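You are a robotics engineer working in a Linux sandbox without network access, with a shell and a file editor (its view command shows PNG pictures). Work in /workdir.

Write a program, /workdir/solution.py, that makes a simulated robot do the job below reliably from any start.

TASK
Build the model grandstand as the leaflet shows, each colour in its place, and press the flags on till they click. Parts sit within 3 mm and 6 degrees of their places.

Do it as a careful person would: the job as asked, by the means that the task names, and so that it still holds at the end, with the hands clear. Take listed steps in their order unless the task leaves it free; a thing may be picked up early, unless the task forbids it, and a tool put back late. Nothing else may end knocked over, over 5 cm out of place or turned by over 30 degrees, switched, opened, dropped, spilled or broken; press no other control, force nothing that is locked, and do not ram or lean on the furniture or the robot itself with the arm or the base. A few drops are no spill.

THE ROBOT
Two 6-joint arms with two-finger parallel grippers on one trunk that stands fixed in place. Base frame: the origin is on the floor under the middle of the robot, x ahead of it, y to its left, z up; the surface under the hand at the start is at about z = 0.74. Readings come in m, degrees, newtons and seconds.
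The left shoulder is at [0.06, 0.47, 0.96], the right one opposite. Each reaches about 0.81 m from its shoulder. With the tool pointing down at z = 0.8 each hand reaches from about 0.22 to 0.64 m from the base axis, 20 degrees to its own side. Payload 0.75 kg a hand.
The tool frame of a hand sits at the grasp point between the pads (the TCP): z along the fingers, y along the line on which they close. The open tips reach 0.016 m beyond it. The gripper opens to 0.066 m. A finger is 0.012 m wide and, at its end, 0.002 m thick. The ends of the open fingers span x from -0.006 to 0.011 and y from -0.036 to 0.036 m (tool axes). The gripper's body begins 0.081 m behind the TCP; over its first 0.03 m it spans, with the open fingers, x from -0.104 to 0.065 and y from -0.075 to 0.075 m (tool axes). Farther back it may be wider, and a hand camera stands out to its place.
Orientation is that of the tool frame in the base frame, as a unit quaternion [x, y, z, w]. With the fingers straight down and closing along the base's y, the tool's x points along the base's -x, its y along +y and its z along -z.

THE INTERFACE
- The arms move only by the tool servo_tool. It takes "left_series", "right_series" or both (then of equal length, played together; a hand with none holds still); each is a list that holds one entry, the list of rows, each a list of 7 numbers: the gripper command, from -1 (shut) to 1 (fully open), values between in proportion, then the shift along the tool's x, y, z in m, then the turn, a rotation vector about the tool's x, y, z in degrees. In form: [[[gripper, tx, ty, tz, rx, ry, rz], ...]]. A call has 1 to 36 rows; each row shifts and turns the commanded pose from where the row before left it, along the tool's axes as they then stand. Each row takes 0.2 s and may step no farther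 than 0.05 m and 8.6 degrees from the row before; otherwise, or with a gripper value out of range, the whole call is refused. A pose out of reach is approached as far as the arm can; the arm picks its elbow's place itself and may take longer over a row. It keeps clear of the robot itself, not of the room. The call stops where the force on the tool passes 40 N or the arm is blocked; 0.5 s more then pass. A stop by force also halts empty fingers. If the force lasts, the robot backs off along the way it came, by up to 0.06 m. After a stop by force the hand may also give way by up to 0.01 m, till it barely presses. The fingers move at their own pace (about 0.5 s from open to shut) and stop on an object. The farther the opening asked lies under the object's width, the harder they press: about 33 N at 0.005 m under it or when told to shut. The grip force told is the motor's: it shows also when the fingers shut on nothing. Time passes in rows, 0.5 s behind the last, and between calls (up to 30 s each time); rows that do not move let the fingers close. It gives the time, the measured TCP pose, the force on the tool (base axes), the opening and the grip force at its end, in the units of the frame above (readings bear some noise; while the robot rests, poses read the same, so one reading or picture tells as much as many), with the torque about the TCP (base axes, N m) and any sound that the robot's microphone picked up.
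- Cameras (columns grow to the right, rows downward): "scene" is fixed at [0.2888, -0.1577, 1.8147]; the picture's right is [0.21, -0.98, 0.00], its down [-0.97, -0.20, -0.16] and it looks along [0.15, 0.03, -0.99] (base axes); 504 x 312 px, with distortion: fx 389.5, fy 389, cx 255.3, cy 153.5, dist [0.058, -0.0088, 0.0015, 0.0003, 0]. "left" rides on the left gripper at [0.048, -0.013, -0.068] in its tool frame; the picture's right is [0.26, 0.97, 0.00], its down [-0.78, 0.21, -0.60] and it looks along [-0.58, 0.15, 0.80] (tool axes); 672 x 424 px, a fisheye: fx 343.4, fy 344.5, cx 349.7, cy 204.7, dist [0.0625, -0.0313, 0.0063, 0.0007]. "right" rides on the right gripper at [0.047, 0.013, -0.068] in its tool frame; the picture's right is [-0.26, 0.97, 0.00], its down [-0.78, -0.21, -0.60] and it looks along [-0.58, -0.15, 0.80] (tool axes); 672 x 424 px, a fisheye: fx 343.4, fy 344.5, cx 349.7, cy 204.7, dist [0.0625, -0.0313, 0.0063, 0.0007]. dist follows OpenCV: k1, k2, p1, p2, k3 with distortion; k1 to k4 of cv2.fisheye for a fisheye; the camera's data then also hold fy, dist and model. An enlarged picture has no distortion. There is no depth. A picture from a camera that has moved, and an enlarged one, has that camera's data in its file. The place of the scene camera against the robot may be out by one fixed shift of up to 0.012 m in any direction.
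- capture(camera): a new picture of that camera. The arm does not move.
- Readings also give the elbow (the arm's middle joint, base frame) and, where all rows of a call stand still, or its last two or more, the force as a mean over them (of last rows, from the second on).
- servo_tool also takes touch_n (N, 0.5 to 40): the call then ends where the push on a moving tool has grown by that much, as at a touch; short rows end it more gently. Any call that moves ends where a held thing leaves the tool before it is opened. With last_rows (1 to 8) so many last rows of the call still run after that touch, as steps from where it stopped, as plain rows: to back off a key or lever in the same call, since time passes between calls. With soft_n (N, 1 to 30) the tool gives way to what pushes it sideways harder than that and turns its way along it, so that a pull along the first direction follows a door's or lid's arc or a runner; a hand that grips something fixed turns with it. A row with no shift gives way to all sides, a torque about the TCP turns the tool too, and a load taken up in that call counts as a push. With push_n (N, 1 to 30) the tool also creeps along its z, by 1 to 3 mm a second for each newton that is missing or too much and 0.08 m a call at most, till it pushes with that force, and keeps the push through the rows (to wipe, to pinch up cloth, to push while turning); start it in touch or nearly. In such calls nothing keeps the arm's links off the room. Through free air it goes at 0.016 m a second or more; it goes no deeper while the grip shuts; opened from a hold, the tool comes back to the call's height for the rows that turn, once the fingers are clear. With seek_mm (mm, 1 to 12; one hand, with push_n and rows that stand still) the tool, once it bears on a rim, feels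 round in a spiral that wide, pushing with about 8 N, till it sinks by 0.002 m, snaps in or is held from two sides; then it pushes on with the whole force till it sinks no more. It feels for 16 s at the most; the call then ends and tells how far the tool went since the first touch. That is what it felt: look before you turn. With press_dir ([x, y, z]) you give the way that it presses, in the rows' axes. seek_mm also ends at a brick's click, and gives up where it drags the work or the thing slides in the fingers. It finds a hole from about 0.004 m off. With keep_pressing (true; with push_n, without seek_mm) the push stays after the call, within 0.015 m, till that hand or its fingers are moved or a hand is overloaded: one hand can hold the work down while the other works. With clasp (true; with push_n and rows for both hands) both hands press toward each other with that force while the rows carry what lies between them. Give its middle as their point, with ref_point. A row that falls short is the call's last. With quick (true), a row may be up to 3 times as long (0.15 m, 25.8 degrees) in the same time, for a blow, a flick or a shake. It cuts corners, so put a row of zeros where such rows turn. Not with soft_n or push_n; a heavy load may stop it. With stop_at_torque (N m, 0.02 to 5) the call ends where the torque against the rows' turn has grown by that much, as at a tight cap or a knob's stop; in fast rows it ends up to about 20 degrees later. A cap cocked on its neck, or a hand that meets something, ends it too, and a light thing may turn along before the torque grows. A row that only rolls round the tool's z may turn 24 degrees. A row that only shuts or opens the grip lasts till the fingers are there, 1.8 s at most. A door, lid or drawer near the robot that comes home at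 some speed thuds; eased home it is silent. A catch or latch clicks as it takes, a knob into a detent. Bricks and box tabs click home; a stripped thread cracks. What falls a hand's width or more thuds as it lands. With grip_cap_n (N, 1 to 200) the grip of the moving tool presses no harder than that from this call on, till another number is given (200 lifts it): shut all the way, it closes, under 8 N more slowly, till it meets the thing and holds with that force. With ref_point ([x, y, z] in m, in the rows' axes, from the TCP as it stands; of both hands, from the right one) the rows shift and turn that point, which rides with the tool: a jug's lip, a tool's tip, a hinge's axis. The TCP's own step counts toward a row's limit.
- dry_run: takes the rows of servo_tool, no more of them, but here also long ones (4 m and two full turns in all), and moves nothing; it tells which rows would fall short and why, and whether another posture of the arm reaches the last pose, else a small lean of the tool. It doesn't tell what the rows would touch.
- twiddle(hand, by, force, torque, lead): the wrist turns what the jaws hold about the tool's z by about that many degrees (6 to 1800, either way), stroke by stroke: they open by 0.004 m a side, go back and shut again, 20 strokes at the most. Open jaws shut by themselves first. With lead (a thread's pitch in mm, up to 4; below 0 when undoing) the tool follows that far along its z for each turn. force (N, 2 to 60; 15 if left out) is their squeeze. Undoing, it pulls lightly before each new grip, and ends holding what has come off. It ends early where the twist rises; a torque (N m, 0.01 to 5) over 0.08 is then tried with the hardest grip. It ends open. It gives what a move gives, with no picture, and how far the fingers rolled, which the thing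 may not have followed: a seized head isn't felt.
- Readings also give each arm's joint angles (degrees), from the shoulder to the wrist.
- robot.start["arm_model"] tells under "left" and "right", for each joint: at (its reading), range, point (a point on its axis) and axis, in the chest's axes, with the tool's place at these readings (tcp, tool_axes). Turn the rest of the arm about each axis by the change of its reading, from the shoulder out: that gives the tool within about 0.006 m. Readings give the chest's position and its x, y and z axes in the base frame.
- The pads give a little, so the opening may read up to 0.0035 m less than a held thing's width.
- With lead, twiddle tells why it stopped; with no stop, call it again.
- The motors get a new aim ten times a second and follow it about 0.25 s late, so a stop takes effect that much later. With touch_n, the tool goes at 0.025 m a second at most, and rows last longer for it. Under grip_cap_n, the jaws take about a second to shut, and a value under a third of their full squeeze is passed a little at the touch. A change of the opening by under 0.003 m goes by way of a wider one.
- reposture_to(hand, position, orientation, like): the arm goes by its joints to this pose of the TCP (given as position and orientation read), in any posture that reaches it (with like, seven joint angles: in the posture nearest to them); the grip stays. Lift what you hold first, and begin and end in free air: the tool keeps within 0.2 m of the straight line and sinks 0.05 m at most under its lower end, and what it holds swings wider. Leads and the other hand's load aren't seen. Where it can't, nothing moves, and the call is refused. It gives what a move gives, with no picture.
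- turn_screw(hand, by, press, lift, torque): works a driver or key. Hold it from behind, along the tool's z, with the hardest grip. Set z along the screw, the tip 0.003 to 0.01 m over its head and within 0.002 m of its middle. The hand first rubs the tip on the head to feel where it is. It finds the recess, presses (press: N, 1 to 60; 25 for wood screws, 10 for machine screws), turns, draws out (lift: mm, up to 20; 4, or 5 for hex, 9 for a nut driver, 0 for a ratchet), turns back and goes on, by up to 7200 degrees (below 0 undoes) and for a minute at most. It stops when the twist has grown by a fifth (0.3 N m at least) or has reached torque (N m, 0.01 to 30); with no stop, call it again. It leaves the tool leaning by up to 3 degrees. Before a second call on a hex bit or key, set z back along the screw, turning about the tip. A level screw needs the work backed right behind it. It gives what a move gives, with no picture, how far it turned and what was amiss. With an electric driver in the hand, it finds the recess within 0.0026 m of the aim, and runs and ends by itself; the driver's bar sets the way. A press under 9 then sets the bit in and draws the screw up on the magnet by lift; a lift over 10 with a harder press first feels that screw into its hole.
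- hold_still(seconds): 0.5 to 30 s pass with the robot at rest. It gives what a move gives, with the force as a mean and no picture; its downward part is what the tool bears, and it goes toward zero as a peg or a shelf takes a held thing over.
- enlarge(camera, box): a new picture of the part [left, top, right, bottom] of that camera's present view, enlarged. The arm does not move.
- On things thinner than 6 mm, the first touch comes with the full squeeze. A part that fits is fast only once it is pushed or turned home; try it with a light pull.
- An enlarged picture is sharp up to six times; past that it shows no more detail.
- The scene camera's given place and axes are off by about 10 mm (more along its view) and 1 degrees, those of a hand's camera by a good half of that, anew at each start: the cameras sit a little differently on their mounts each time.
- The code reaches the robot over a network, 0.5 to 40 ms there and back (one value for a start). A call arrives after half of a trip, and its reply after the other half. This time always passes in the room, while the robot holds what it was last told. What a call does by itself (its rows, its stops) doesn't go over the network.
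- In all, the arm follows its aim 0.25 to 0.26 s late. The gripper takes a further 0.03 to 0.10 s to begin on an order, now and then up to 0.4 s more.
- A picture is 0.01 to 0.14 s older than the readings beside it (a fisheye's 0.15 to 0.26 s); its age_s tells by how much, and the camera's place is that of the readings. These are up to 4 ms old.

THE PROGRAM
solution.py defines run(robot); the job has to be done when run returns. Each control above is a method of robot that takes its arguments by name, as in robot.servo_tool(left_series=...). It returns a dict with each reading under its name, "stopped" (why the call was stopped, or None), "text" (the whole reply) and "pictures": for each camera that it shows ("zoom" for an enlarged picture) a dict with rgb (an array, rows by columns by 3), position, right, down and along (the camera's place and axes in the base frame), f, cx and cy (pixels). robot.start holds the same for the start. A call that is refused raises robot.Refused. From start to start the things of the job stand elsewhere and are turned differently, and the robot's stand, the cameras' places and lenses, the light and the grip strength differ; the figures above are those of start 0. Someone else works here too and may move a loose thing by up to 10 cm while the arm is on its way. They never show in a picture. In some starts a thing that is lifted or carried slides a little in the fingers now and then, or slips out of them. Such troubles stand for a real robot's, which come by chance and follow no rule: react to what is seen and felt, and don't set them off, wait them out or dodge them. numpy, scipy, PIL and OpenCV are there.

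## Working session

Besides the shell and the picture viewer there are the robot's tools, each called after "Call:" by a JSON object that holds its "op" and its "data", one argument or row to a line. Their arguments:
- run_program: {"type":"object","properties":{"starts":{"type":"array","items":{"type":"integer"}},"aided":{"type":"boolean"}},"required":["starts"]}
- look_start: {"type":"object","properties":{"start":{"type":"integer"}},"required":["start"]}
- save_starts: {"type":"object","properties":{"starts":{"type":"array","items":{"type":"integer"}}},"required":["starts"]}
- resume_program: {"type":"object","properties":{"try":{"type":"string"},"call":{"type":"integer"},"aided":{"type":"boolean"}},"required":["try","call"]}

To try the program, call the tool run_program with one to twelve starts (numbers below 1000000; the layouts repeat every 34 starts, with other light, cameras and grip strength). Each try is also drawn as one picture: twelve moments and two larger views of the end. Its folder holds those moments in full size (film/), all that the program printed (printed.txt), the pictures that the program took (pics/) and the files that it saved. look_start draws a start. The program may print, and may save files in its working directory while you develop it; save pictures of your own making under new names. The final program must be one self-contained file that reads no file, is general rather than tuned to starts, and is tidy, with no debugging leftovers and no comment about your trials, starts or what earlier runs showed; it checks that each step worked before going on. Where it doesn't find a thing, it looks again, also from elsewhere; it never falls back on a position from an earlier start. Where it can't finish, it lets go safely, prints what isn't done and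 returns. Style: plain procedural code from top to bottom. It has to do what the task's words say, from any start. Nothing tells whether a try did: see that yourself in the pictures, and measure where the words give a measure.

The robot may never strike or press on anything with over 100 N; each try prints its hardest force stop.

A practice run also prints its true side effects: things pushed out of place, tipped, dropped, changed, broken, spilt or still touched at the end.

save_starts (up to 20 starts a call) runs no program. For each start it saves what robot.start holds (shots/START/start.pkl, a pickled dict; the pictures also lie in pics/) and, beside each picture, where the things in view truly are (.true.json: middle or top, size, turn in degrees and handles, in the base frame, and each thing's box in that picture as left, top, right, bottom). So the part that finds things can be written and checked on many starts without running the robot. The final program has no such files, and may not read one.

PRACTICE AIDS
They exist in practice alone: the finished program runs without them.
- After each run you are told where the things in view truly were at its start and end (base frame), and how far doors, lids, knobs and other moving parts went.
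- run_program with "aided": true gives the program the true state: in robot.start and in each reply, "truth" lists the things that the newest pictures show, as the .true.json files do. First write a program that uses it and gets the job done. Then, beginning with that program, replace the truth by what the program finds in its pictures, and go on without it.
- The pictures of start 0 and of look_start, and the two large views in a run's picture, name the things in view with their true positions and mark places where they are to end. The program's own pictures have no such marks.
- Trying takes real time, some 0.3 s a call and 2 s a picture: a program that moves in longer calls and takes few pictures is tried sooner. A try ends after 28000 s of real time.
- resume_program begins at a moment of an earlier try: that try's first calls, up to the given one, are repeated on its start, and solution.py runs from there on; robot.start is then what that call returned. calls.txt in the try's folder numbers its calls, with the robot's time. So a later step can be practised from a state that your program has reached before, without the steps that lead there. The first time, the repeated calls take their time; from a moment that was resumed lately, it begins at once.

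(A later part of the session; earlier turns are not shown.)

```bash
cd /workdir && cat src/h_hunt.py && cat dev/tools.py dev/z_log.py
```

```text
# ---------------------------------------------------------------- finding a part that has fallen

def evidence(view, solids, part):
    """What a picture has to say about a missing part, at a quarter of its size: the distance to the known solids,
    and how much each pixel looks like the part's own and other paint where these wouldn't show anyway."""
    pic, camera, _ = view
    rgb = cv2.resize(smooth(pic), None, fx=0.25, fy=0.25, interpolation=cv2.INTER_AREA)
    uv = np.moveaxis(np.indices(rgb.shape[:2])[::-1], 0, -1) * 4 + 1.5
    far, which = first_hits(solids, camera[:3, 3], to_rays(pic, uv).reshape(-1, 3) @ camera[:3, :3].T, 1 * MM)
    expected = np.array([str(s["paint"]) for s in solids] + ["any"])[which].reshape(rgb.shape[:2])
    maps = paint_maps(tints(rgb), pic["camera"], paints_of(part))
    for k, paint in enumerate(paints_of(part)):
        maps[..., k] = np.where(np.isin(expected, (paint, "any", "None")), maps[..., k].clip(None, 0), maps[..., k])
    return dict(view=view, far=far.reshape(rgb.shape[:2]), maps=maps)


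def rating(part, evidences, Ts, blur, edges, worst=-1.0):
    """How well each of many poses of the part explains the paints in the pictures and, with some weight, their edges.
    A wrong paint counts no less than `worst`."""
    shape, total = part["shape"], np.zeros(len(Ts))
    points, normals, owners = shape["scatter"]
    other = np.array([paint != "own" for paint in shape["paints"]], int)[owners]
    ids = thinned(np.arange(len(shape["at"])), 200)[0]
    for each in evidences:
        pic, camera, _ = each["view"]
        M, scale = (inv(camera) @ Ts).astype(np.float32), pic["f"] / norm(moved(inv(camera), Ts[0, :3, 3]))
        eyes = -np.einsum("nji,nj->ni", M[:, :3, :3], M[:, :3, 3])

        def projected(at):
            P = swept(M, at.astype(np.float32))
            uv = to_pixels(pic, P)
            u, v = np.moveaxis(np.clip(uv / 4, 0, np.array(each["far"].shape[::-1]) - 1).astype(int), -1, 0)
            return uv, u, v, in_picture(pic, uv, 2) & (np.sqrt(np.einsum("nij,nij->ni", P, P)) < each["far"][v, u] + 5 * MM)

        def facing(at, normal):
            return (eyes @ normal.T - np.sum(at * normal, 1)) / np.linalg.norm(eyes, axis=1, keepdims=True)

        _, u, v, shows = projected(points)
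        maps = cv2.GaussianBlur(each["maps"].clip(worst), (0, 0), blur * scale / 4)
        total += 4 * np.mean(maps[v, u, other] * shows * facing(points, normals).clip(0), 1)
        if edges:
            at, level = shape["at"][ids], int(np.clip(np.log2(blur * scale / 1.5), 0, 3))
            uv, _, _, shows = projected(at)
            f1, f2 = facing(at, shape["n1"][ids]), facing(at, shape["n2"][ids])
            shows &= ((f1 > 0) != (f2 > 0)) | (shape["crease"][ids] & (np.minimum(f1, f2) > 0.12))
            along = to_pixels(pic, swept(M, (at + 2 * MM * shape["way"][ids]).astype(np.float32))) - uv
            way = np.round(np.arctan2(along[..., 0], -along[..., 1]) / np.pi * WAYS).astype(int) % WAYS
            maps = edge_maps(pic, level)
            u, v = np.moveaxis(np.clip(uv / 2 ** level + 0.5, 0, np.array(maps.shape[:0:-1]) - 1).astype(int), -1, 0)
            total += edges * 2 * ((maps[way, v, u] / 255 - 0.3) * shows) @ shape["length"][ids] / shape["length"][ids].sum()
    return total / len(evidences)


def tumbled(part, solids, centre, reach, count):
    """Random poses in which the part may have come to lie on the solids, with its middle within reach of a centre.
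    Some keep about the turn that it had last."""
    shape, step = part["shape"], 3 * MM
    size = int((reach + shape["radius"]) / step) + 2
    eye = centre + 100 * UP
    grid = centre + np.dstack([np.moveaxis(np.indices((2 * size + 1,) * 2) - size, 0, -1) * step, np.zeros((2 * size + 1,) * 2)])
    heights = eye[2] - first_hits(solids, eye, unit(grid.reshape(-1, 3) - eye), -1.5 * MM)[0].reshape(grid.shape[:2]) + 1.5 * MM
    rests = np.array([rest[:3, :3] for rest in shape["rests"]] + [np.eye(3)])
    lean = RANDOM.normal(size=(count, 3)) * RANDOM.choice([0.02, 0.2, 0.6], (count, 1))
    R = about(2, RANDOM.uniform(0, 360, count)) @ rests[RANDOM.integers(len(rests), size=count)]
    R[::4] = place(part)[:3, :3]
    shifts = RANDOM.uniform(-reach, reach, (count, 3)) * RANDOM.choice([0.4, 1], (count, 1))
    Ts = poses(Rotation.from_rotvec(lean).as_matrix() @ R, shifts * (1, 1, 0)) @ pose(-shape["middle"])
    skin = swept(Ts.astype(np.float32), shape["skin"][thinned(np.arange(len(shape["skin"])), 80)[0]].astype(np.float32))
    i, j = np.moveaxis(np.round(skin[..., :2] / step).astype(int) + size, -1, 0)
    Ts[:, :3, 3] += np.c_[np.tile(centre[:2], (count, 1)), (heights[i, j].clip(TABLE_TOP) - skin[..., 2]).max(1)]
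    return Ts


def likeliest(part, evidences, solids, centre, reach):
    """Distinct poses near a centre that explain the pictures well, best first: the best of many random ones,
    each improved by random steps."""
    shape = part["shape"]
    middle, coarse = pose(shape["middle"]), 1.5 * MM + shape["radius"] / 25
    for span, batches in ((reach, 16), (0.25 * shape["radius"] + 3 * MM, 6)):
        Ts = tumbled(part, solids, centre, span, 2000 * batches)
        merit = np.concatenate([rating(part, evidences, batch, coarse + span / 60, 0, -0.05) for batch in np.split(Ts, batches)])
        Ts, kept = Ts[np.argsort(-merit)[:1500]], []
        Ts = Ts[np.argsort(-rating(part, evidences, Ts, coarse, 1, -0.25))]
        while len(Ts) and len(kept) < 24:
            kept.append(Ts[0])
            Ts = Ts[np.linalg.norm(swept(Ts, shape["corners"]) - moved(Ts[0], shape["corners"]), axis=2).max(1) > 0.45 * shape["radius"]]
        Ts = np.array(kept)
        for size in np.geomspace(2 * coarse, 0.6 * MM, 12):
            steps = RANDOM.normal(size=(len(Ts) * 70, 6)) * size * RANDOM.uniform(0.1, 1.2, (len(Ts) * 70, 1))
            steps[::70] = 0
            steps = poses(Rotation.from_rotvec(steps[:, 3:] / shape["levers"]).as_matrix(), steps[:, :3])
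            Ts = (Ts @ middle)[:, None] @ steps.reshape(-1, 70, 4, 4) @ inv(middle)
            merit = rating(part, evidences, Ts.reshape(-1, 4, 4), 0.7 * size, 1, -0.25).reshape(-1, 70)
            Ts, merit = Ts[np.arange(len(Ts)), merit.argmax(1)], merit.max(1)
        Ts = Ts[np.argsort(-merit)]
        centre = moved(Ts[0], shape["middle"])
    return Ts


def fit_in_all(part, evidences, T):
    """Fits the part to several pictures in turn. Gives its pose and how well its edges and paints fit;
    wood and white have an allowance, as they often lie on their like."""
    shape, views, results = part["shape"], [each["view"] for each in evidences], []
    cov = spread_about(pose(shape["middle"]), 2, np.degrees(2.5 * MM / shape["levers"]))
    for view in views * 2:
        results.append(fit(view, shape, T, cov + spread(0.4, 0.2), spread(1e-3, 1e-3) if len(results) >= len(views) else None))
        T, cov = results[-1]["pose"], results[-1]["cov"]
    shown = [result["score"] for result in results[len(views):] if result["count"] >= 40]
    return dict(pose=T, explains=sum(explained(view, shape, T) for view in views), score=np.median(shown) if len(shown) > 1 else 0.0,
                painted=rating(part, evidences, T[None], 1 * MM, 0)[0] + 0.25 * (part["paint"] in ("wood", "white")))


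def flips(shape):
    """The turns about a part's middle that leave its box about the same."""
    size, middle, turns = np.ptp(shape["corners"], axis=0), pose(shape["middle"]), Rotation.create_group("O").as_matrix()
    return middle @ poses(turns[np.abs(np.abs(turns) @ size - size).max(1) < 9.5 * MM], 0) @ inv(middle)


def best_fit(part, evidences, Ts):
    """The fit, from any of the poses or from a flip of the best one, that explains the pictures best."""
    fits = []
    for _ in range(2):
        fits += [fit_in_all(part, evidences, T) for T in Ts]
        most = max([result["explains"] for result in fits] + [50])
        best = max(fits, key=lambda result: result["explains"] / most + result["painted"] + 0.5 * (result["painted"] > 0))
        Ts = best["pose"] @ flips(part["shape"])
    return best


def hunt(world, part, centre):
    """Looks from several sides for a part that lies, in any way, not far from a point. Gives whether it was found."""
    kit, radius, seen, sights = world["kit"], part["shape"]["radius"], [], []
    centre, reach = np.r_[centre[:2], place(kit)[2, 3]], 0.11
    suspects = [part["local"], part["lay"], inv(place(kit)) @ place(part["support"]) @ part["goal"]]
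    for slopes in ((70, 85, 55), (50, 65, 38), (60, 45, 80), (45, 60, 35)):
        arms = sorted(world["arms"], key=lambda arm: norm(arm["shoulder"] - centre))
        points = centre + np.array(list(itertools.product((-1, 0, 1), (-1, 0, 1), (0.1,)))) * (0.5 * reach + 0.4 * radius)
        arm = next((arm for arm in arms if go_and_see(world, arm, points, 0.13 + 1.1 * reach + 0.6 * radius, slopes, [], sights)), None)
        if arm is None:
            continue
        look(world, arm)
        pic = take_picture(world, arm, centre, reach + radius)
        observe_kit(world, pic)
        view, solids = view_of(world, pic, part), obstacles(world, part)
        sights.append(unit(centre - view[1][:3, 3]))
        hands = [s for each in world["arms"] for s in gripper_solids(place(each["hand"]), each["width"])[:8 if each is arm else None]]
        seen.append((evidence(view, solids + hands, part), inv(place(kit)) @ view[1]))
        evidences = [dict(each, view=(each["view"][0], place(kit) @ camera, each["view"][2])) for each, camera in seen]
        if len(seen) < 2:
            continue
        best = best_fit(part, evidences, [*place(kit) @ suspects, *likeliest(part, evidences, solids, centre, reach)[:6]])
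        suspects.append(inv(place(kit)) @ best["pose"])
        if best["score"] > 0.78 - 0.065 * len(seen) and best["painted"] > 0:
            assume(world, part, kit, suspects[-1], spread_about(pose(part["shape"]["middle"]), 1, 1.5))
            part["known"] = True
            return True
    return False


def lose(world, part):
    """Notes that a part is no longer where it was believed to be."""
    attach(world, part, world["kit"])
    part.update(known=False, built=False, hints=[moved(part["local"], part["shape"]["middle"])])


def print_is_up(world, part):
    """Whether a board's print, which stands in its upper half, shows where its believed pose puts that half."""
    shape, T = part["shape"], place(part)
    arm = next((arm for arm in world["arms"] if go_and_see(world, arm, moved(T, shape["corners"]), 0.17, (50, 75, 25), [], T[:3, 1:3].T)), None)
    need(arm is not None, f"the print of the {part['name']} is not to be seen")
    pic = take_picture(world, arm, moved(T, shape["middle"]), 0.07)
    observe(world, part, [pic])
    face = shape["middle"] + np.sign(moved(inv(place(part)), place(arm["camera"])[:3, 3])) * (2 * MM, 0, 0)
    tint, shows, _ = from_above(view_of(world, pic, part), place(part) @ pose(face, (0, -90, 0)), (0.011, 0.03), 0.5 * MM)
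    ink = (np.abs(tint - np.median(tint, (0, 1))).sum(-1) * shows).mean(1)
    return ink @ np.linspace(-1, 1, len(ink)) > 0


def turn_right_way(world, part, before):
    """A panel's outline is the same in four poses: takes the one that fits its print and is turned least from before."""
    Ts = flips(part["shape"])
    if "board" in part["name"]:
        Ts = Ts[(Ts[:, 2, 2] > 0) == print_is_up(world, part)]
    T = min(part["local"] @ Ts, key=lambda T: norm(turn_of(inv(before) @ T)))
    assume(world, part, world["kit"], T, spread_about(pose(part["shape"]["middle"]), 1, 1.5))


def find_again(world, part):
    """Hunts for a part wherever there is a hint of it, and looks over the whole table for it."""
    before = part["local"]
    for arm in world["arms"]:
        go_home(world, arm)
    for last in (False, True):
        for _ in range(3):
            if part["hints"] and not part["known"]:
                hint = part["hints"][0]
                part["hints"] = [other for other in part["hints"] if norm(other - hint) > 0.06]
                hunt(world, part, moved(place(world["kit"]), hint))
        if not part["known"] and not last:
            survey(world, [part])
    part["steps"] += 0 if part["known"] else 3
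    need(part["known"], f"the {part['name']} is not to be seen")
    if part["shape"]["panel"]:
        turn_right_way(world, part, before)
sys.path.insert(0,'/workdir')
from montage import montage
def loadpic(run,idx,start=None):
    d=glob.glob('/workdir/runs/%03d_start%s'%(run,'*' if start is None else start))[0]
    f=glob.glob(d+'/pics/%03d_*.json'%idx)[0]
    c=json.load(open(f)); c={k:(np.array(v) if isinstance(v,list) else v) for k,v in c.items()}
    c['rgb']=cv2.imread(f[:-4]+'png')[:,:,::-1].copy(); return c
def save(img,out='/tmp/m.png'): cv2.imwrite(out,np.ascontiguousarray(img[:,:,::-1]))
def tile(ims,cols,out='/tmp/m.png',scale=1.0,labels=None): montage([np.ascontiguousarray(i[:,:,::-1]) for i in ims],cols,out,scale,labels)
def draw(img,view,model,T,col=(255,0,255),sc=1,most=1500):
    ids,c,_=visible_edges(view,model,T,most)
    if len(ids):
        for u,v in outline(view,model,T,ids,c)['uv']: cv2.circle(img,(int(((u+.5)*sc-.5)*16),int(((v+.5)*sc-.5)*16)),10,col,-1,cv2.LINE_AA,4)
    return img
def big(pic,sc=1,gam=1):
    im=cv2.resize(pic['rgb'],None,fx=sc,fy=sc,interpolation=cv2.INTER_CUBIC)
    return im if gam==1 else (255*(im/255.)**gam).astype(np.uint8)
def rundata(run,start='*'):
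    d=glob.glob('/workdir/runs/%03d_start%s'%(run,start))[0]; out=list(pickle.load(open(d+'/data.pkl','rb')))
    if out[0] is None:
        out[0]=[]; f=open(d+'/obs.pkl','rb')
        try:
            while True: out[0].append(pickle.load(f))
        except EOFError: pass
    return out
def tw(T): return twist_of(T)*np.r_[[1000]*3,[57.3]*3]
def truth(s):
    out={}
    for f in glob.glob('/workdir/shots/%d/pics/*.true.json'%s):
        for t in json.load(open(f))['things']: out[(t['name'],tuple(t['centre']))]=t
    return list(out.values())
def true_kit(s):
    fr=max([t['centre'] for t in truth(s) if 'frame' in t['name']],key=lambda c:c[1]); return pose([fr[0]-0.075,fr[1]+0.18,0.7637])
def fake_world(s):
    return make_world(types.SimpleNamespace(start=pickle.load(open('/workdir/shots/%d/start.pkl'%s,'rb'))))
def _restore(world, st):
    if len(st[0])==len(world['things'])-1:
        sh=lambda i: i if i is None or i<7 else i+1
        L=[dict(s,**{k:sh(s[k]) for k in ('parent','held') if k in s}) for s in st[0]]
        for s in L[7:]:
            if s.get('built') and s['parent']==6: s['parent']=7
        L.insert(7,dict(local=np.eye(4),parent=6)); C=st[1]
        if C is not None:
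            C=np.insert(np.insert(C.astype(float),[56]*6,0,0),[56]*6,0,1); C[56:62,56:62]=CREEP
        st=L,C
    for t, s in zip(world['things'], st[0]):
        t.update(s)
        for k in ('parent', 'held'):
            if k in s: t[k] = None if s[k] is None else world['things'][s[k]]
    if st[1] is not None: world['cov'] = block_diag(st[1].astype(float),np.zeros((len(world['cov'])-len(st[1]),)*2))
class Run:
    def __init__(s,run,start):
        s.run,s.start=run,start; s.obs,s.moves,s.final,st=rundata(run,start)
        s.w=make_world(types.SimpleNamespace(start=st)); s.taken={o['index']:o for o in s.obs if o.get('thing') is None and 'pin' not in o}
        _restore(s.w,s.final)
        files=sorted(int(os.path.basename(f).split('_')[0]) for f in glob.glob('/workdir/runs/%03d_start%s/pics/*.png'%(run,start)))
        files=[f for f in files if f>0]; s.file=dict(zip(sorted(s.taken)[::-1],files[::-1]))
    def part(s,name): return next(t for t in s.w['things'] if t.get('name')==name)
    def pic(s,i,restore=True):
        o=s.taken[i]
        if restore: _restore(s.w,o['state'])
        return dict(loadpic(s.run,s.file[i],s.start),camera=s.w['arms'][o['arm']]['camera'],index=i)
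    def at(s,o): _restore(s.w,o['state'])
def truth_world(s):
    w=fake_world(s); K=true_kit(s); w['kit'].update(local=K,known=True); P=w['parts']
    for a in w['arms']: a['joints']=joints_for(a,home(a))[0]; locate(a)
    T=truth(s); 
    def setp(p,t):
        z=t['centre'][2]-K[2,3]; R=pose(turn=(0,0,t['yaw']+90))
        if t.get('tilt',0)>60: R=R@pose(turn=(0,90,0))
        p.update(known=True,local=pose(np.array(t['centre'])-K[:3,3])@R@pose(-p['shape']['middle']))
        low=moved(p['local'],p['shape']['corners'])[:,2].min(); p['local'][2,3]+=ground(w,p['local'][:3,3])-low
    tr=[]
    for f in glob.glob('/workdir/shots/%d/pics/*.true.json'%s):
        l=json.load(open(f))['things']
        if len([t for t in l if 'row' in t['name']])>len([t for t in tr if 'row' in t['name']]) : tr=l
    for p,t in zip(P[3:6],[t for t in tr if 'row' in t['name']]): setp(p,t)
    for p,t in zip(P[6:9],[t for t in T if 'figure' in t['name']]): setp(p,t)
    r=[t for t in T if 'grandstand roof' in t['name']]
    if r: setp(P[16],r[0])
    else: P[16].update(known=True,local=pose((0.058,0.28,MAT*MM)))
    if glob.glob('/workdir/runs/015_start%d'%s):
        R=Run(15,s)
        for k in (17,18):
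            if R.w['parts'][k]['known']: P[k].update(known=True,local=R.w['parts'][k]['local'])
    w['leaflet']['local']=pose((0,{15:-0.05,16:0.06,1:-0.08}.get(s,0),0))@w['leaflet']['local']
    return w
def gdesc(T):
    z=T[:3,2]; return 'tilt %d az %d'%(np.degrees(np.arccos(-z[2])),np.degrees(np.arctan2(z[1],z[0])))
def pdesc(w,p,pl):
    g=pl['grasp']; s='%s %.1f pad %s %s'%(pl['arm']['name'][0].upper(),pl['cost'],np.round(moved(g['G'],PAD)*1000).astype(int).tolist(),gdesc(place(p)@g['G']))
    if pl['kind']=='build': return s+' > '+gdesc(pl['spot']@g['G'])
    return s+' '+pl['kind']+' '+pl['taker']['name'][0]+' '+str(np.round(tw(pl['spot'])).astype(int).tolist())
def at_step(run,start,index,name=None):
    R=Run(run,start); o=[o for o in R.obs if o.get('step') and o['index']==index][0]; R.at(o)
    for a,g in zip(R.w['arms'],o['grasps']): a['grasp']=g
    return R,R.w,R.part(o['step'])


# ======== development logging
import pickle, time, traceback, os
_print = print
np.set_printoptions(precision=2, suppress=True, linewidth=200)
class Stream:
    f = None

    def append(self, o):
        self.f = self.f or open('obs.pkl', 'wb')
        pickle.dump(o, self.f); self.f.flush()


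DEV = dict(calls=0, obs=Stream(), moves=[], out=None, t=0.0, world=None, t0=time.process_time())


def log(*a):
    _print('%4d %6.1f' % (DEV['calls'], DEV['t']), *a, file=DEV['out'], flush=True)


def tw(T):
    return twist_of(T) * np.r_[[1000] * 3, [57.3] * 3]


class Cap(BaseException):
    pass


class Spy:
    def __init__(self, robot):
        self.robot, self.start = robot, robot.start
        self.Refused = robot.Refused

    def __getattr__(self, name):
        def call(**k):
            if DEV['calls'] > DEV.get('cap', 1350):
                raise Cap()
            r = getattr(self.robot, name)(**k)
            DEV['calls'] += 1
            DEV['t'] = r.get('t', DEV['t']) or DEV['t']
            for p in (r.get('pictures') or {}).values():
                p['index'] = DEV['calls']
            if name == 'servo_tool':
                n = [x for x in k if x.endswith('series')][0][:-7]
                DEV['moves'].append((DEV['calls'], n, len(k[n + '_series'][0]), r[n + '_position'], r[n + '_ft_force'], r[n + '_width'], r['text']))
                words = [l for l in r['text'].split('\n') if not l.startswith(('left_', 'right_', 't:', 'chest')) and 'allow a turn' not in l]
                if r['stopped'] or any(w in r['text'] for w in ('heard', 'short')):
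                    log('REPLY', n, r['stopped'], ' | '.join(words)[:300])
            return r
        return call


def state(world, full=False):
    keys = ('local', 'known', 'built', 'errors', 'lag', 'lag doubt', 'grip', 'width', 'joints', 'reading', 'command', 'white', 'gain', 'clicked', 'steps', 'goal', 'lay')
    idx = lambda t: None if t is None else [t is o for o in world['things']].index(True)
    out = [dict({k: (t[k].copy() if k == 'lag doubt' else t[k]) for k in keys if k in t and (full or k != 'gain')}, parent=idx(t['parent']), **({'held': idx(t['held'])} if 'held' in t else {})) for t in world['things']]
    return out, world['cov'].astype(np.float64 if full else np.float32) if full else None


def restore(world, st):
    for t, s in zip(world['things'], st[0]):
        t.update(s)
        for k in ('parent', 'held'):
            if k in s:
                t[k] = None if s[k] is None else world['things'][s[k]]
    if st[1] is not None:
        world['cov'] = st[1].astype(float)


def wrap(name, after=None, before=None):
    f = globals()[name]

    def g(*a, **k):
        if before: before(*a, **k)
        r = f(*a, **k)
        if after: after(r, *a, **k)
        return r
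    globals()[name] = g


def _match(r, world, thing, pic, around=None):
    d = tw(inv(place(thing)) @ r['pose'])
    log('  fit', pic.get('index'), 'LR'[pic['camera'] is world['arms'][1]['camera']], thing['name'], 'score %.2f n %d strain %.1f' % (r['score'], r['count'], r['strain']), 'd', d, 'sd', np.sqrt(np.diag(r['cov'])) * np.r_[[1000] * 3, [57.3] * 3])
    DEV['obs'].append(dict(index=pic.get('index'), arm=int(pic['camera'] is world['arms'][1]['camera']), thing=thing['name'], pose=r['pose'], prior=r['prior'], score=r['score'], state=state(world)))


def _pic(r, world, arm, *a, **k):
    DEV['obs'].append(dict(index=r.get('index'), arm=int(arm is world['arms'][1]), thing=None, state=state(world, DEV.get('full'))))


def _pin(r, world, pic, part, spot, reach):
    log('pin', pic['index'], part['name'], r, np.round(spot * 1000), tw(part['local']) if r else '')
    DEV['obs'].append(dict(index=pic['index'], pin=part['name'], spot=spot, ok=r, thing=None, state=state(world)))


wrap('match', _match)
wrap('take_picture', _pic)
wrap('pin_down', _pin)
wrap('make_world', lambda r, robot: DEV.update(world=r))
wrap('observe_fingers', lambda r, world, arm, pic: log('fingers', arm['name'], r, arm['camera']['local'][:3, 3] * 1000))
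_run = globals().get('run')


def finish():
    pickle.dump(DEV.get('drives'), open('drives.pkl', 'wb'))
    pickle.dump((None, DEV['moves'], state(DEV['world'], True), {k: v for k, v in DEV['start'].items()}), open('data.pkl', 'wb'))
    log('cpu %.0f' % (time.process_time() - DEV['t0']), 'mem', __import__('resource').getrusage(0).ru_maxrss // 1024)


def run(robot):
    DEV['out'] = open('log.txt', 'w'); DEV['full'] = True
    DEV['start'] = {k: ({c: {a: b for a, b in p.items()} for c, p in v.items()} if k == 'pictures' else v) for k, v in robot.start.items()}
    try:
        globals().get('experiment', _run)(Spy(robot))
    except (Exception, Cap):
        _print(traceback.format_exc()[-200:])
        log(traceback.format_exc())
    finish()


def _step(r, world, part, good, kinds=None):
    if 'grasp' not in r:
        return log('PLAN', part['name'], 'NONE')
    g = r['grasp']
    z = (place(part) @ g['G'])[:3, 2]
    log('PLAN', part['name'], r['arm']['name'], '%.1f' % r['cost'], 'pad', moved(g['G'], PAD) * 1000, 'w %.1f' % (g['width'] * 1000), 'tilt %d az %d' % (np.degrees(np.arccos(-z[2])), np.degrees(np.arctan2(z[1], z[0]))), r['kind'], '' if r['kind'] == 'build' else np.round(tw(r['spot'])), 'SLANT' if g['width'] != g['narrow'] else '')


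def _off(r, part, goal):
    log('   off', part['name'], tw(inv(goal) @ inv(place(part['support'])) @ place(part)))


def _drive(r, world, arm, Ts, free=True):
    DEV.setdefault('drives', []).append(dict(call=DEV['calls'], arm=arm['name'], q0=DEV['q0'], path=readings_for(arm, Ts), cmd=joints_for(arm, arm['command'])[0], q=arm['joints'], lag=DEV['lag0'], free=free, held=arm['held'] and arm['held']['name'], F=r[arm['name'] + '_ft_force'], M=r[arm['name'] + '_ft_torque']))
    log('   drive', arm['name'][0], len(Ts), 'free' if free else 'CONTACT', 'miss', (place(arm['hand'])[:3, 3] - Ts[-1][:3, 3]) * 1000, '%.2f' % norm(turn_of(inv(Ts[-1]) @ place(arm['hand']))), 'F', np.array(r[arm['name'] + '_ft_force']), 'w %.1f' % (arm['width'] * 1000))


def snap(world, part):
    DEV['obs'].append(dict(index=DEV['calls'], step=part['name'], thing=None, pin=None, state=state(world, True), grasps=[a.get('grasp') for a in world['arms']]))
    log('STEP', part['name'])


wrap('plan', _step)
wrap('off_goal', _off)
wrap('drive', _drive, lambda world, arm, *a, **k: DEV.update(q0=arm['joints'], lag0=arm['lag']))
wrap('next_step', None, snap)
wrap('set_fingers', lambda r, world, arm, width: log('   fingers', arm['name'][0], '%.1f -> %.1f' % (width * 1000, arm['width'] * 1000)))
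wrap('shows_paint', lambda r, world, pic, part: r or log('   NO PAINT', part['name']))
wrap('need', None, lambda c, t: c or log('TROUBLE', t))
wrap('hunt', lambda r, world, part, c: log('HUNT', part['name'], r, tw(part['local']) if r else ''), lambda world, part, c: log('hunting', part['name'], c * 1000))
wrap('learn_height', lambda r, world, part, point, rise: log('   RIM', part['name'], '%.1f' % (rise * 1000), tw(inv(part['goal']) @ inv(place(part['support'])) @ place(part))))
wrap('find_cloth', lambda r, world, pic, part: r and log('CLOTH TURNED', part['name'], tw(part['local'])))
wrap('review', None, lambda world: log('REVIEW'))
wrap('put_aside', None, lambda world, arm: log('ASIDE'))
wrap('confirm', lambda r, world, arms, part, goal: r or log('NOT CONFIRMED', part['name']))


def print(*a, **k):
    if a and isinstance(a[0], Exception) and not isinstance(a[0], RuntimeError):
        log('BUG', traceback.format_exc())
        DEV['bugs'] = DEV.get('bugs', 0) + 1
        if DEV['bugs'] > 3: raise Cap()
    key = str(a[0])[:90]
    if key not in DEV.setdefault('said', []):
        DEV['said'].append(key)
        _print(key)
```

```bash
cd /workdir && cat src/j_job.py
```

```text
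# ---------------------------------------------------------------- taking and leaving parts

def about_pad(part, shift_mm, turn_deg):
    """The covariance of a held part's twist, from standard deviations at the pads, in the tool's axes."""
    return spread_about(inv(part["local"]) @ pose(PAD), shift_mm, turn_deg)


def middle_of(part):
    return moved(place(part), part["shape"]["middle"])


def shows_paint(world, pic, part):
    """Whether the part's paint shows where the part is believed to be, as far as that place can be seen."""
    _, camera, blockers = view_of(world, pic, part)
    own = [s for s, paint in zip(part["shape"]["bulk"], part["shape"]["paints"]) if paint == "own"]
    points = moved(place(part), np.concatenate([s["middle"] + k * (s["corners"] - s["middle"]) for s in own for k in (0.3, 0.6)]))
    uv = to_pixels(pic, moved(inv(camera), points))
    uv = uv[in_picture(pic, uv, 2) & ~shaded(blockers, camera[:3, 3], points, 1 * MM)]
    return len(uv) < 5 or (paint_maps(tints(sample(smooth(pic), uv[None])), pic["camera"], [part["paint"]]) > 0).mean() > 0.25


def inspect(world, arms, part, doubt, point=None, half=None):
    """Measures the kit, the part's support and the part in new pictures by the arms' cameras.
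    Gives whether the part is there, or None where too little of its place shows."""
    pics = [take_picture(world, arm, point, half) for arm in arms]
    built = [part["support"]] if part["support"].get("built") else []
    for pic in pics:
        observe_kit(world, pic, *built)
    score = observe(world, part, pics, doubt)
    if score is not None:
        least = 0.5 if part["shape"]["stands"] and not part["shape"]["frail"] else 0.42
        return bool(score > 0.62 or score > least and any(shows_paint(world, pic, part) for pic in pics))


def check_load(world, arms, part, point, half):
    """Measures how the part sits in the fingers, even if it has slid far."""
    for doubt in (about_pad(part, 4, 8), about_pad(part, (7, 1, 7), (6, 25, 6))):
        if part["clicked"] or inspect(world, arms, part, doubt, point, half) is not False:
            return
    need(False, f"the {part['name']} has shifted in the fingers")


def stand_off(world, arm, T):
    """The nearest pose above or behind a tool pose that leaves room for the errors of a long move."""
    steps = np.array(list(itertools.product((0, 0.015, 0.03), (0, 0.01, 0.02, 0.035, 0.05))))
    Ts = np.array([raised(T @ pose((0, 0, -back)), height) for back, height in steps])
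    room = clearance(arm_clouds(arm, Ts, arm["width"], arm["held"]), surroundings(world, arm, arm["held"]))
    return Ts[np.argmax(room.clip(None, 0.014) - steps @ (0.1, 0.05) - (joints_for(arm, Ts)[1] < 0))]


def opening(world, T, grasp, width):
    """How wide the fingers may open round a grasp at the tool pose T: the wider the better, if nothing is near."""
    Ts = np.array([T @ pose((0, 0, -share * grasp["back"])) for share in (0, 0.3, 0.6, 1)])
    near = [s for s in obstacles(world) + [s for arm in world["arms"] if arm["held"] for s in gripper_solids(place(arm["hand"]), arm["width"])]
            if norm(s["middle"] - T[:3, 3]) < s["radius"] + 0.12]
    widths = np.minimum(width + 2 * np.array([GAP, 6 * MM, 8 * MM, 10 * MM]), OPEN)
    room = np.array([clearance(hand_clouds(np.tile(Ts, (4, 1, 1)), widths.repeat(4)), [s]).reshape(4, 4).min(1) for s in near])
    return widths[(room > np.minimum(room[:, :1] - 0.3 * MM, 7 * MM)).all(0)].max()


def let_go(world, arm, T=None):
    """Takes the load off the arm, keeping the pads where the tool pose T puts them, opens the fingers a little
    and draws them back."""
    part, grasp = arm["held"], arm["grasp"]
    drive(world, arm, place(arm["hand"])[None], False)
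    if T is not None:
        settle(world, arm, T, 0.6, 5)
    arm["held"] = None
    if arm["grip"] == -1:
        set_fingers(world, arm, opening(world, place(arm["hand"]), grasp, max(grasp["width"], arm["width"])))
    if part and part["parent"] is arm["hand"]:
        attach(world, part, world["kit"])
    arm["grasp"] = None
    slide(world, arm, place(arm["hand"]) @ pose((0, 0, -grasp["back"])), 0.006)


def draw_out(world, arm, height):
    """Lifts the held part straight up, out of whatever it may stand in."""
    slide(world, arm, raised(place(arm["hand"]), height + 4 * MM), 0.006, False)


def take(world, arm, part, grasp):
    """Grips a part that lies, stands or is held out by the other hand, and brings it clear."""
    other, shape, G = other_arm(world, arm), part["shape"], grasp["G"]
    wide = opening(world, place(part) @ G, grasp, grasp["width"])
    behind, doubt = G @ pose((0, 0, -grasp["back"])), spread_about(pose(shape["middle"]), 3, 4)
    part["tried"], part["lay"] = G, part["lay"] if other["held"] else inv(place(world["kit"])) @ place(part)

    def expect(condition, trouble):
        if not condition and not other["held"]:
            lose(world, part)
        need(condition, trouble)

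    if not other["held"]:
        go_home(world, other)
    if wide > arm["width"] and clearance(hand_clouds(place(arm["hand"])[None], wide), obstacles(world))[0] < 4 * MM:
        go_home(world, arm)
    set_fingers(world, arm, wide)
    travel(world, arm, stand_off(world, arm, place(part) @ behind))
    there = inspect(world, [arm], part, doubt)
    if shape["frail"]:
        there = inspect(world, [arm], part, doubt, middle_of(part), 0.04)
    expect(there is not False, f"the {part['name']} is no longer where it was")
    if "flag" in part["name"]:
        need(not find_cloth(world, take_picture(world, arm, middle_of(part), 0.045), part), f"the {part['name']} stands turned")
    arm["grasp"] = grasp
    slide(world, arm, place(part) @ behind)
    settle(world, arm, place(part) @ behind, 1.5, 4)
    slide(world, arm, place(part) @ G @ pose((0, 0, -1 * MM)), 0.006)
    inspect(world, [arm], part, None, moved(place(arm["hand"]), PAD), 0.045)
    settle(world, arm, place(part) @ G, 0.7, 1.2)
    off = twist_of(inv(G @ pose(PAD)) @ inv(place(part)) @ place(arm["hand"]) @ pose(PAD))
    need(norm(off[:3]) < 3 * MM, f"the fingers don't get to the {part['name']}")
    set_fingers(world, arm, 0.0)
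    expect(0.6 * grasp["narrow"] - 1 * MM < arm["width"] < grasp["width"] + 4 * MM, f"the fingers missed the {part['name']}")
    if arm["width"] + 1.5 * MM < (grasp["width"] + grasp["narrow"]) / 2:
        G = grasp["square"]
    arm["held"] = part
    part["local"] = inv(G @ pose(PAD) @ from_twist(off * (1, 0, 1, 0.5, 1, 0)) @ pose(-PAD))
    assume(world, part, arm["hand"], part["local"], about_pad(part, (1, 0.4, 1), (1.5, 2.5, 1)))
    if other["held"]:
        let_go(world, other)
        go_home(world, other)
    else:
        draw_out(world, arm, lift_of(part))
    check_load(world, [arm], part, middle_of(part), 0.02 + 1.1 * shape["radius"])


def carry(world, arm, T):
    """Takes the held part to a pose, or a little off it where room is scarce."""
    go_home(world, other_arm(world, arm))
    travel(world, arm, stand_off(world, arm, T @ inv(arm["held"]["local"])))
    loosen(world, arm["held"], about_pad(arm["held"], 0.3, 0.5))


def set_down(world, arm, spot):
    """Rests the held part on a clear spot."""
    part = arm["held"]
    local = inv(place(world["kit"])) @ spot
    carry(world, arm, raised(spot, 20 * MM))
    for height, step in ((5 * MM, 0.005), (-2 * MM, 0.002)):
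        inspect(world, [arm], part, about_pad(part, 4, 8))
        slide(world, arm, raised(place(world["kit"]) @ local, height) @ inv(part["local"]), step, height > 0)
    let_go(world, arm)
    assume(world, part, world["kit"], local, spread_about(poses(local[:3, :3].T, part["shape"]["middle"]), (2, 2, 0.5), (1, 1, 2)))


def put_aside(world, arm):
    """Lets the held part go just above the mat, in whatever way brings it lowest."""
    part, kit, solids = arm["held"], place(world["kit"]), obstacles(world, arm["held"])
    R = np.concatenate([about(2, np.arange(0, 360, 45.0)) @ about(1, 180.0 - tilt) @ about(2, roll)
                        for tilt in (0, 30, 55) for roll in (0.0, 90.0, 180.0, 270.0)])
    Ts = (poses(R, moved(kit, MAT_SPOTS[::3])[:, None]) @ pose(-moved(part["local"], part["shape"]["middle"]))).reshape(-1, 4, 4)
    Ts = Ts[joints_for(arm, raised(Ts, 0.03))[1] > 8]
    lowest = np.min([cloud[..., 2].min(1) - pad for cloud, pad in arm_clouds(arm, Ts, arm["width"], part)], 0)
    heights = kit[2, 3] + (MAT + 3) * MM - lowest
    Ts = raised(Ts, heights)
    room = clearance(arm_clouds(arm, Ts, OPEN, part), standing(world, solids))
    T = Ts[np.argmin(heights - room + (joints_for(arm, Ts)[1] < 3) + 0.01 * Ts[:, 2, 2])]
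    carry(world, arm, raised(T, 20 * MM) @ part["local"])
    slide(world, arm, T, 0.004, False)
    let_go(world, arm)
    lose(world, part)


# ---------------------------------------------------------------- putting parts in

def off_goal(part, goal):
    """By how much each of the part's feet lies off its place, and by how many degrees it is turned."""
    feet, T = part["shape"]["feet"], inv(place(part["support"])) @ place(part)
    return moved(T, feet) - moved(goal, feet), norm(turn_of(inv(goal) @ T))


def sits_right(part, goal):
    """Whether a part is down in its place."""
    off, turn = off_goal(part, goal)
    return np.abs(off[:, 2]).max() < 1.9 * MM and np.linalg.norm(off, axis=1).max() < 2.6 * MM and turn < 5


def confirm(world, arms, part, goal):
    """Whether a part sits in its place, as the arms' cameras see it or else from other sides."""
    shape, sights = part["shape"], []
    for _ in range(3):
        if sights or not arms:
            assume(world, part, part["support"], goal, SNUG)
            points = moved(place(part), shape["skin"][thinned(np.arange(len(shape["skin"])), 30)[0]])
            arms = [arm for arm in world["arms"] if go_and_see(world, arm, points, 0.14 + shape["radius"], (35, 20, 55), [], sights)]
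        loosen(world, part, spread(1, 1.5))
        there = inspect(world, arms, part, spread(3, 6), middle_of(part), 0.03 + 0.8 * shape["radius"])
        if there and sits_right(part, goal):
            return True
        sights += [unit(middle_of(part) - place(arm["camera"])[:3, 3]) for arm in arms]
    attach(world, part, world["kit"])
    if not there or np.linalg.norm(off_goal(part, goal)[0], axis=1).max() > 2.6 * MM:
        lose(world, part)
    return False


def put_in(world, arm, spot):
    """Lines the held part up over a place, with the other camera looking on from the side, and puts it in.
    While it doesn't enter, it is known to stand on the rim. A loose fit that sticks well inside is left to drop.
    A part that shows far aside is drawn out before it is moved across."""
    part, helper = arm["held"], other_arm(world, arm)
    shape, sink, support = part["shape"], part["shape"]["sink"], part["support"]
    goal = inv(place(support)) @ spot

    def over(height, aside=(0, 0)):
        return place(support) @ pose((*aside, height)) @ goal

    def lower(*stops, step=0.0015, free=False):
        Ts = [place(arm["hand"])] + [within_reach(arm, over(*stop) @ inv(part["local"]), over(*stop)[:3, 3]) for stop in stops]
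        drive(world, arm, np.concatenate([line(A, B, step) for A, B in zip(Ts, Ts[1:])]), free)
        if not free:
            loosen(world, arm["hand"], spread(0.7, 0.2))
            loosen(world, part, about_pad(part, 0.5, 1))
            loosen(world, world["plate"], CREEP)

    def measure():
        check_load(world, watchers, part, moved(over(sink), (0, 0, 0.008)), 0.03 + 0.8 * shape["radius"])
        return off_goal(part, goal)

    def astray():
        return norm(off_goal(part, goal)[0][:, :2].mean(0)) > 5 * MM

    def enters():
        lower((sink + 11 * MM, (-2 * MM, 0)), step=0.005, free=True)
        lower((sink + 7 * MM, (-2 * MM, 0)), (sink + 3.5 * MM,), free=True)
        off, turn = measure()
        if np.abs(off[:, :2]).max() > 1.2 * MM or turn > 2.5:
            lower((sink + 2.5 * MM,), free=True)
        aside = np.zeros(2)
        for depth in np.array([4.5, 5.5, 6, 6.5]) * MM:
            lower((sink + 0.5 * MM, aside), (sink - depth, aside))
            off, turn = measure()
            if astray():
                break
            if off[:, 2].max() < sink - 2.6 * MM and turn < 6:
                return True
            aside = np.clip(aside - 0.6 * off[:, :2].mean(0), -2 * MM, 2 * MM)
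            to_rim = sink - 0.2 * MM - off[:, 2]
            foot = np.abs(to_rim).argmin()
            if to_rim.min() * to_rim.max() > 0 and -3.5 * MM < to_rim[foot] < depth - 3.2 * MM:
                learn_height(world, part, shape["feet"][foot], to_rim[foot])
        return False

    def goes_home():
        height = off_goal(part, goal)[0][:, 2].max()
        for press in np.array([2, 4, 7, 10, 13] if part["clicks"] else [2, 4, 6]) * MM:
            lower((-press,), step=0.002)
            before, height = height, measure()[0][:, 2].max()
            if astray():
                return False
            if part["clicked"] if part["clicks"] else height < 0.8 * MM or before - 0.5 * MM < height < sink / 2:
                return True
        return height < sink / 2

    carry(world, arm, over(lift_of(part)))
    points = np.concatenate([moved(over(height), shape["feet"]) for height in (sink + 1 * MM, sink + 12 * MM)])
    lowered = [s for height in (0, sink) for s in arm_solids(world, arm, over(height) @ inv(part["local"]))]
    across = [unit(points.mean(0) - moved(over(sink) @ inv(part["local"]), arm["camera"]["local"][:3, 3]))]
    across += [spot[:3, 1]] * shape["panel"]
    watchers = [arm] + [helper] * go_and_see(world, helper, points, 0.14 + 0.8 * shape["radius"], (30, 20, 42, 55), lowered, across)
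    check_load(world, watchers, part, middle_of(part), 0.02 + 1.1 * shape["radius"])
    for last in (False, True):
        if enters() and goes_home() or part["clicked"]:
            break
        draw_out(world, arm, sink)
        need(not last, f"the {part['name']} doesn't go in")
        measure()
    upright = over(off_goal(part, goal)[0][:, 2].mean()) @ inv(part["local"])
    let_go(world, arm, upright if shape["hold"][0, 2] > 0.05 else None)
    need(confirm(world, watchers, part, goal) or part["clicked"], f"the {part['name']} doesn't sit right")
    part.update(known=True, built=miss(goal, part["goal"], np.zeros((1, 3))) < 1 * MM)
    assume(world, part, support, part["goal"] if part["built"] else goal, SNUG)


def review(world):
    """Looks over what shows of the model from the front; a part that no longer sits in its place is to be built again."""
    roofed = world["parts"][-1]["support"]["built"]
    built = [part for part in world["parts"] if part["built"] and not part["clicked"] and not (roofed and part["name"] == "wall")]
    points = moved(place(world["plate"]), np.array(list(itertools.product((-50, -20, 20), (-100, -40, 40, 100), (25, 70)))) * MM)
    arms = [arm for arm in world["arms"] if go_and_see(world, arm, points, 0.26, (25, 15, 35) if roofed else (50, 35, 65))]
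    pics = [take_picture(world, arm, points.mean(0), 0.14) for arm in arms]
    for pic in pics:
        observe_kit(world, pic)
    scores = [observe(world, part, pics, spread(3, 6)) for part in built]
    for part, score in zip(built, scores):
        if score is not None and (score < 0.45 or not sits_right(part, part["goal"])):
            part["built"] = confirm(world, [], part, part["goal"])


# ---------------------------------------------------------------- the job

def swap(part, twin):
    """Lets two equal parts change roles."""
    for key in ("local", "parent", "slot", "known", "hints", "lay", "tried", "failed"):
        part[key], twin[key] = twin[key], part[key]


def first_plan(world, part):
    """The plan for a part. Unless it is in a hand or on the plate, an equal one takes its turn if that is much easier."""
    if not part["known"]:
        find_again(world, part)
    step = plan(world, part, 7)
    if part["parent"] is world["kit"] and ground(world, moved(part["local"], part["shape"]["middle"])) < -5 * MM:
        for twin in world["parts"]:
            equal = twin is not part and twin["shape"] is part["shape"] and twin["paint"] == part["paint"]
            if equal and twin["known"] and not twin["built"] and step["cost"] > 9:
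                swap(part, twin)
                other = plan(world, part, 7)
                if other["cost"] < step["cost"] - 2:
                    step = other
                else:
                    swap(part, twin)
    return step


def in_the_way(world, part):
    """A loose part that keeps the hands from another and can be laid aside, with the plan for that."""
    def without(parts, *gone):
        return [each for each in parts if all(each is not one for one in gone)]

    def helps(gone):
        return np.isfinite(plan(dict(world, parts=without(world["parts"], *gone)), part, 7)["cost"])

    near = sorted((each for each in without(world["parts"], part) if each["known"] and not each["built"]),
                  key=lambda each: np.linalg.norm(moved(place(each), each["shape"]["skin"]) - middle_of(part), axis=1).min())[:5]
    if helps(gone := near):
        for each in near[::-1]:
            gone = without(gone, each) if helps(without(gone, each)) else gone
        steps = [plan(world, each, 0, ["rest"]) for each in gone]
        if steps and np.isfinite([step["cost"] for step in steps]).all():
            return gone[0], steps[0]
    lose(world, part)
    part["steps"] += 3
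    need(False, f"no hand can bring the {part['name']} to its place")


def next_step(world, part):
    """Does what comes next to get the part into its place."""
    for arm in world["arms"]:
        if arm["held"] and (arm["held"] is not part or sum(G is arm["grasp"]["G"] for G in part["failed"]) > 1):
            put_aside(world, arm)
    step, kinds = first_plan(world, part), KINDS
    if np.isinf(step["cost"]) and part["parent"] is world["kit"]:
        (part, step), kinds = in_the_way(world, part), ["rest"]
    need(np.isfinite(step["cost"]), f"no hand can move the {part['name']} on")
    arm = step["arm"]
    if not arm["held"]:
        take(world, arm, part, step["grasp"])
        anew = plan(world, part, 12 if step["kind"] == "build" else 0, kinds)
        if np.isfinite(anew["cost"]):
            step = anew
        need(step is anew or miss(part["local"], inv(step["grasp"]["G"]), part["shape"]["corners"]) < 4 * MM,
             f"the {part['name']} sits badly in the fingers")
    if step["kind"] == "hand":
        carry(world, arm, step["spot"])
        take(world, step["taker"], part, step["regrasp"])
    elif step["kind"] == "rest":
        set_down(world, arm, step["spot"])
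    else:
        put_in(world, arm, step["spot"])


def recover(world):
    """After a mishap: notes what the hands have lost, lets go of what hasn't come out of the place where it lay,
    draws the empty hands back and lifts the others."""
    for arm in world["arms"]:
        part, arm["held"] = arm["held"], None
        if part and arm["width"] > 1 * MM:
            send(world, arm, [], 2)
        if part and part["parent"] is arm["hand"]:
            if arm["width"] > 1 * MM:
                arm["held"] = part
            else:
                lose(world, part)
    for arm in world["arms"]:
        part = arm["held"]
        stuck = part and miss(place(world["kit"]) @ part["lay"], place(part), part["shape"]["corners"]) < part["shape"]["sink"] + 3 * MM
        if arm["grasp"] and (stuck or not part):
            let_go(world, arm)
    for arm in world["arms"]:
        if arm["held"]:
            draw_out(world, arm, arm["held"]["shape"]["sink"])


def attempt(world, action, *arguments):
    """Does an action and, if it goes wrong, says so and gets the hands free. Gives whether it went well."""
    for round_number in range(3):
        try:
            if round_number:
                recover(world)
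            else:
                action(world, *arguments)
            return round_number == 0
        except Exception as trouble:
            print(trouble)
    return False


def next_part(world):
    """The first part, in the leaflet's order, that can be built now. One that has failed often waits for the rest."""
    ready = [part for part in world["parts"] if not part["built"] and part["steps"] < 16 and all(each["built"] for each in part["after"])]
    return min(ready, key=lambda part: part["steps"] // 8, default=None)


def build(world):
    """Builds part after part. A grasp that ended badly is noted, so that another is tried. The model is looked
    over before the roof goes on, and at the end."""
    roof = world["parts"][-1]["support"]
    while part := next_part(world):
        part["steps"] += 1
        if not attempt(world, next_step, part):
            part["failed"].append(part["tried"])
        if part["built"] and any(next_part(world) is each for each in (roof, None)):
            attempt(world, review)


def run(robot):
    world = make_world(robot)
    if attempt(world, get_bearings) or attempt(world, get_bearings):
        attempt(world, survey, world["parts"])
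        build(world)
    for arm in world["arms"]:
        if arm["held"]:
            attempt(world, put_aside, arm)
    for arm in world["arms"]:
        attempt(world, go_home, arm)
    for part in world["parts"]:
        if not part["built"] or part["clicks"] and not part["clicked"]:
            print(f"not done: the {part['name']} " + ("didn't click" if part["built"] else "is not in its place"))
```

```bash
cd /workdir && grep -n "pin " runs/030_start73/log.txt | head -30; grep -n "pin " runs/030_start79/log.txt | head -60
```

```text
55:  32   61.0 pin 32 red row True [-103.  184.   -8.] [-103.16  184.52   -8.15  179.83    4.15    0.09]
57:  33   61.0 pin 33 white row True [-158.  286.   -8.] [-157.44  282.17  -20.23    0.31   -0.24    0.05]
58:  34   61.0 pin 34 left flag False [-156.  209.    9.] 
59:  35   61.0 pin 35 left flag False [-162.  291.    9.] 
60:  36   61.0 pin 36 left flag False [  24. -578.  -19.] 
62:  37   61.0 pin 37 left flag True [ -54. -471.  -19.] [ -61.3  -444.47  -17.02   67.28  -77.44   60.71]
63:  38   61.0 pin 38 right flag False [-160.  198.    9.] 
64:  39   61.0 pin 39 right flag False [-163.  293.    9.] 
65:  40   61.0 pin 40 right flag False [  24. -578.  -19.] 
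67:  41   61.0 pin 41 right flag True [ -56. -471.  -19.] [ -61.66 -445.36  -17.52   67.18  -77.44   60.86]
69:  42   61.0 pin 42 green figure True [-186.   68.   -4.] [-188.04   62.67  -19.82   -0.63   -1.01 -129.73]
71:  43   61.0 pin 43 orange figure True [-188.  -13.   -4.] [-188.42  -17.04  -15.81    0.02    0.49  115.38]
77:  46   76.9 pin 46 roof True [ 60. 278.  -5.] [ 57.69 280.45 -17.97   0.02  -0.1   -0.01]
79:  47   76.9 pin 47 blue row True [-50. 277.  -8.] [-49.39 280.49 -18.11   0.01  -4.89  -0.02]
93:  50   81.5 pin 50 yellow figure True [ -55. -242.  -10.] [ -59.16 -236.14  -14.07    0.62   -0.06  143.46]
47:  32   60.4 pin 32 white row True [-157.  283.   -8.] [-157.96  279.14  -17.47   -0.17    0.77   -0.04]
49:  33   60.4 pin 33 left flag True [-143. -253.    9.] [-152.64 -259.94  -16.88   -0.01    0.19  122.53]
51:  34   60.4 pin 34 right flag True [  16. -499.    3.] [   3.95 -495.2   -23.8    -0.14    0.31   75.19]
53:  35   60.4 pin 35 green figure True [-124. -421.   -4.] [-123.72 -418.93  -16.29   -0.01    0.02  -12.57]
55:  36   60.4 pin 36 orange figure True [-184.   90.   -4.] [-185.14   86.71  -17.02    0.5     0.28  108.17]
61:  39   72.2 pin 39 roof True [ 58. 279.  -5.] [ 57.78 280.42 -17.98  -0.07  -0.16  -0.03]
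63:  40   72.2 pin 40 red row True [-115.  348.   -8.] [-116.6   349.64  -18.14   -0.16    0.9     0.68]
65:  41   72.2 pin 41 blue row True [-50. 279.  -8.] [-50.81 280.55 -18.6   -0.18   0.31  -0.02]
70:  44   78.8 pin 44 yellow figure False [ 161. -352.  -16.] 
75:  47   82.7 pin 47 yellow figure False [ 162. -341.  -15.] 
96:  58  106.6 pin 58 yellow figure False [ 160. -339.  -10.] 
117:  69  128.3 pin 69 yellow figure False [ 166. -340.  -16.] 
696: 312  543.1 pin 312 yellow figure False [ 161. -352.  -16.] 
701: 315  546.5 pin 315 yellow figure False [ 161. -341.  -15.] 
730: 326  569.8 pin 326 yellow figure False [ 162. -343.  -10.] 
751: 337  589.3 pin 337 yellow figure False [ 170. -346.  -15.] 
799: 362  661.0 pin 362 yellow figure True [ 161. -352.  -16.] [ 155.51 -329.86  -16.48  -26.31  112.59 -114.64]
```

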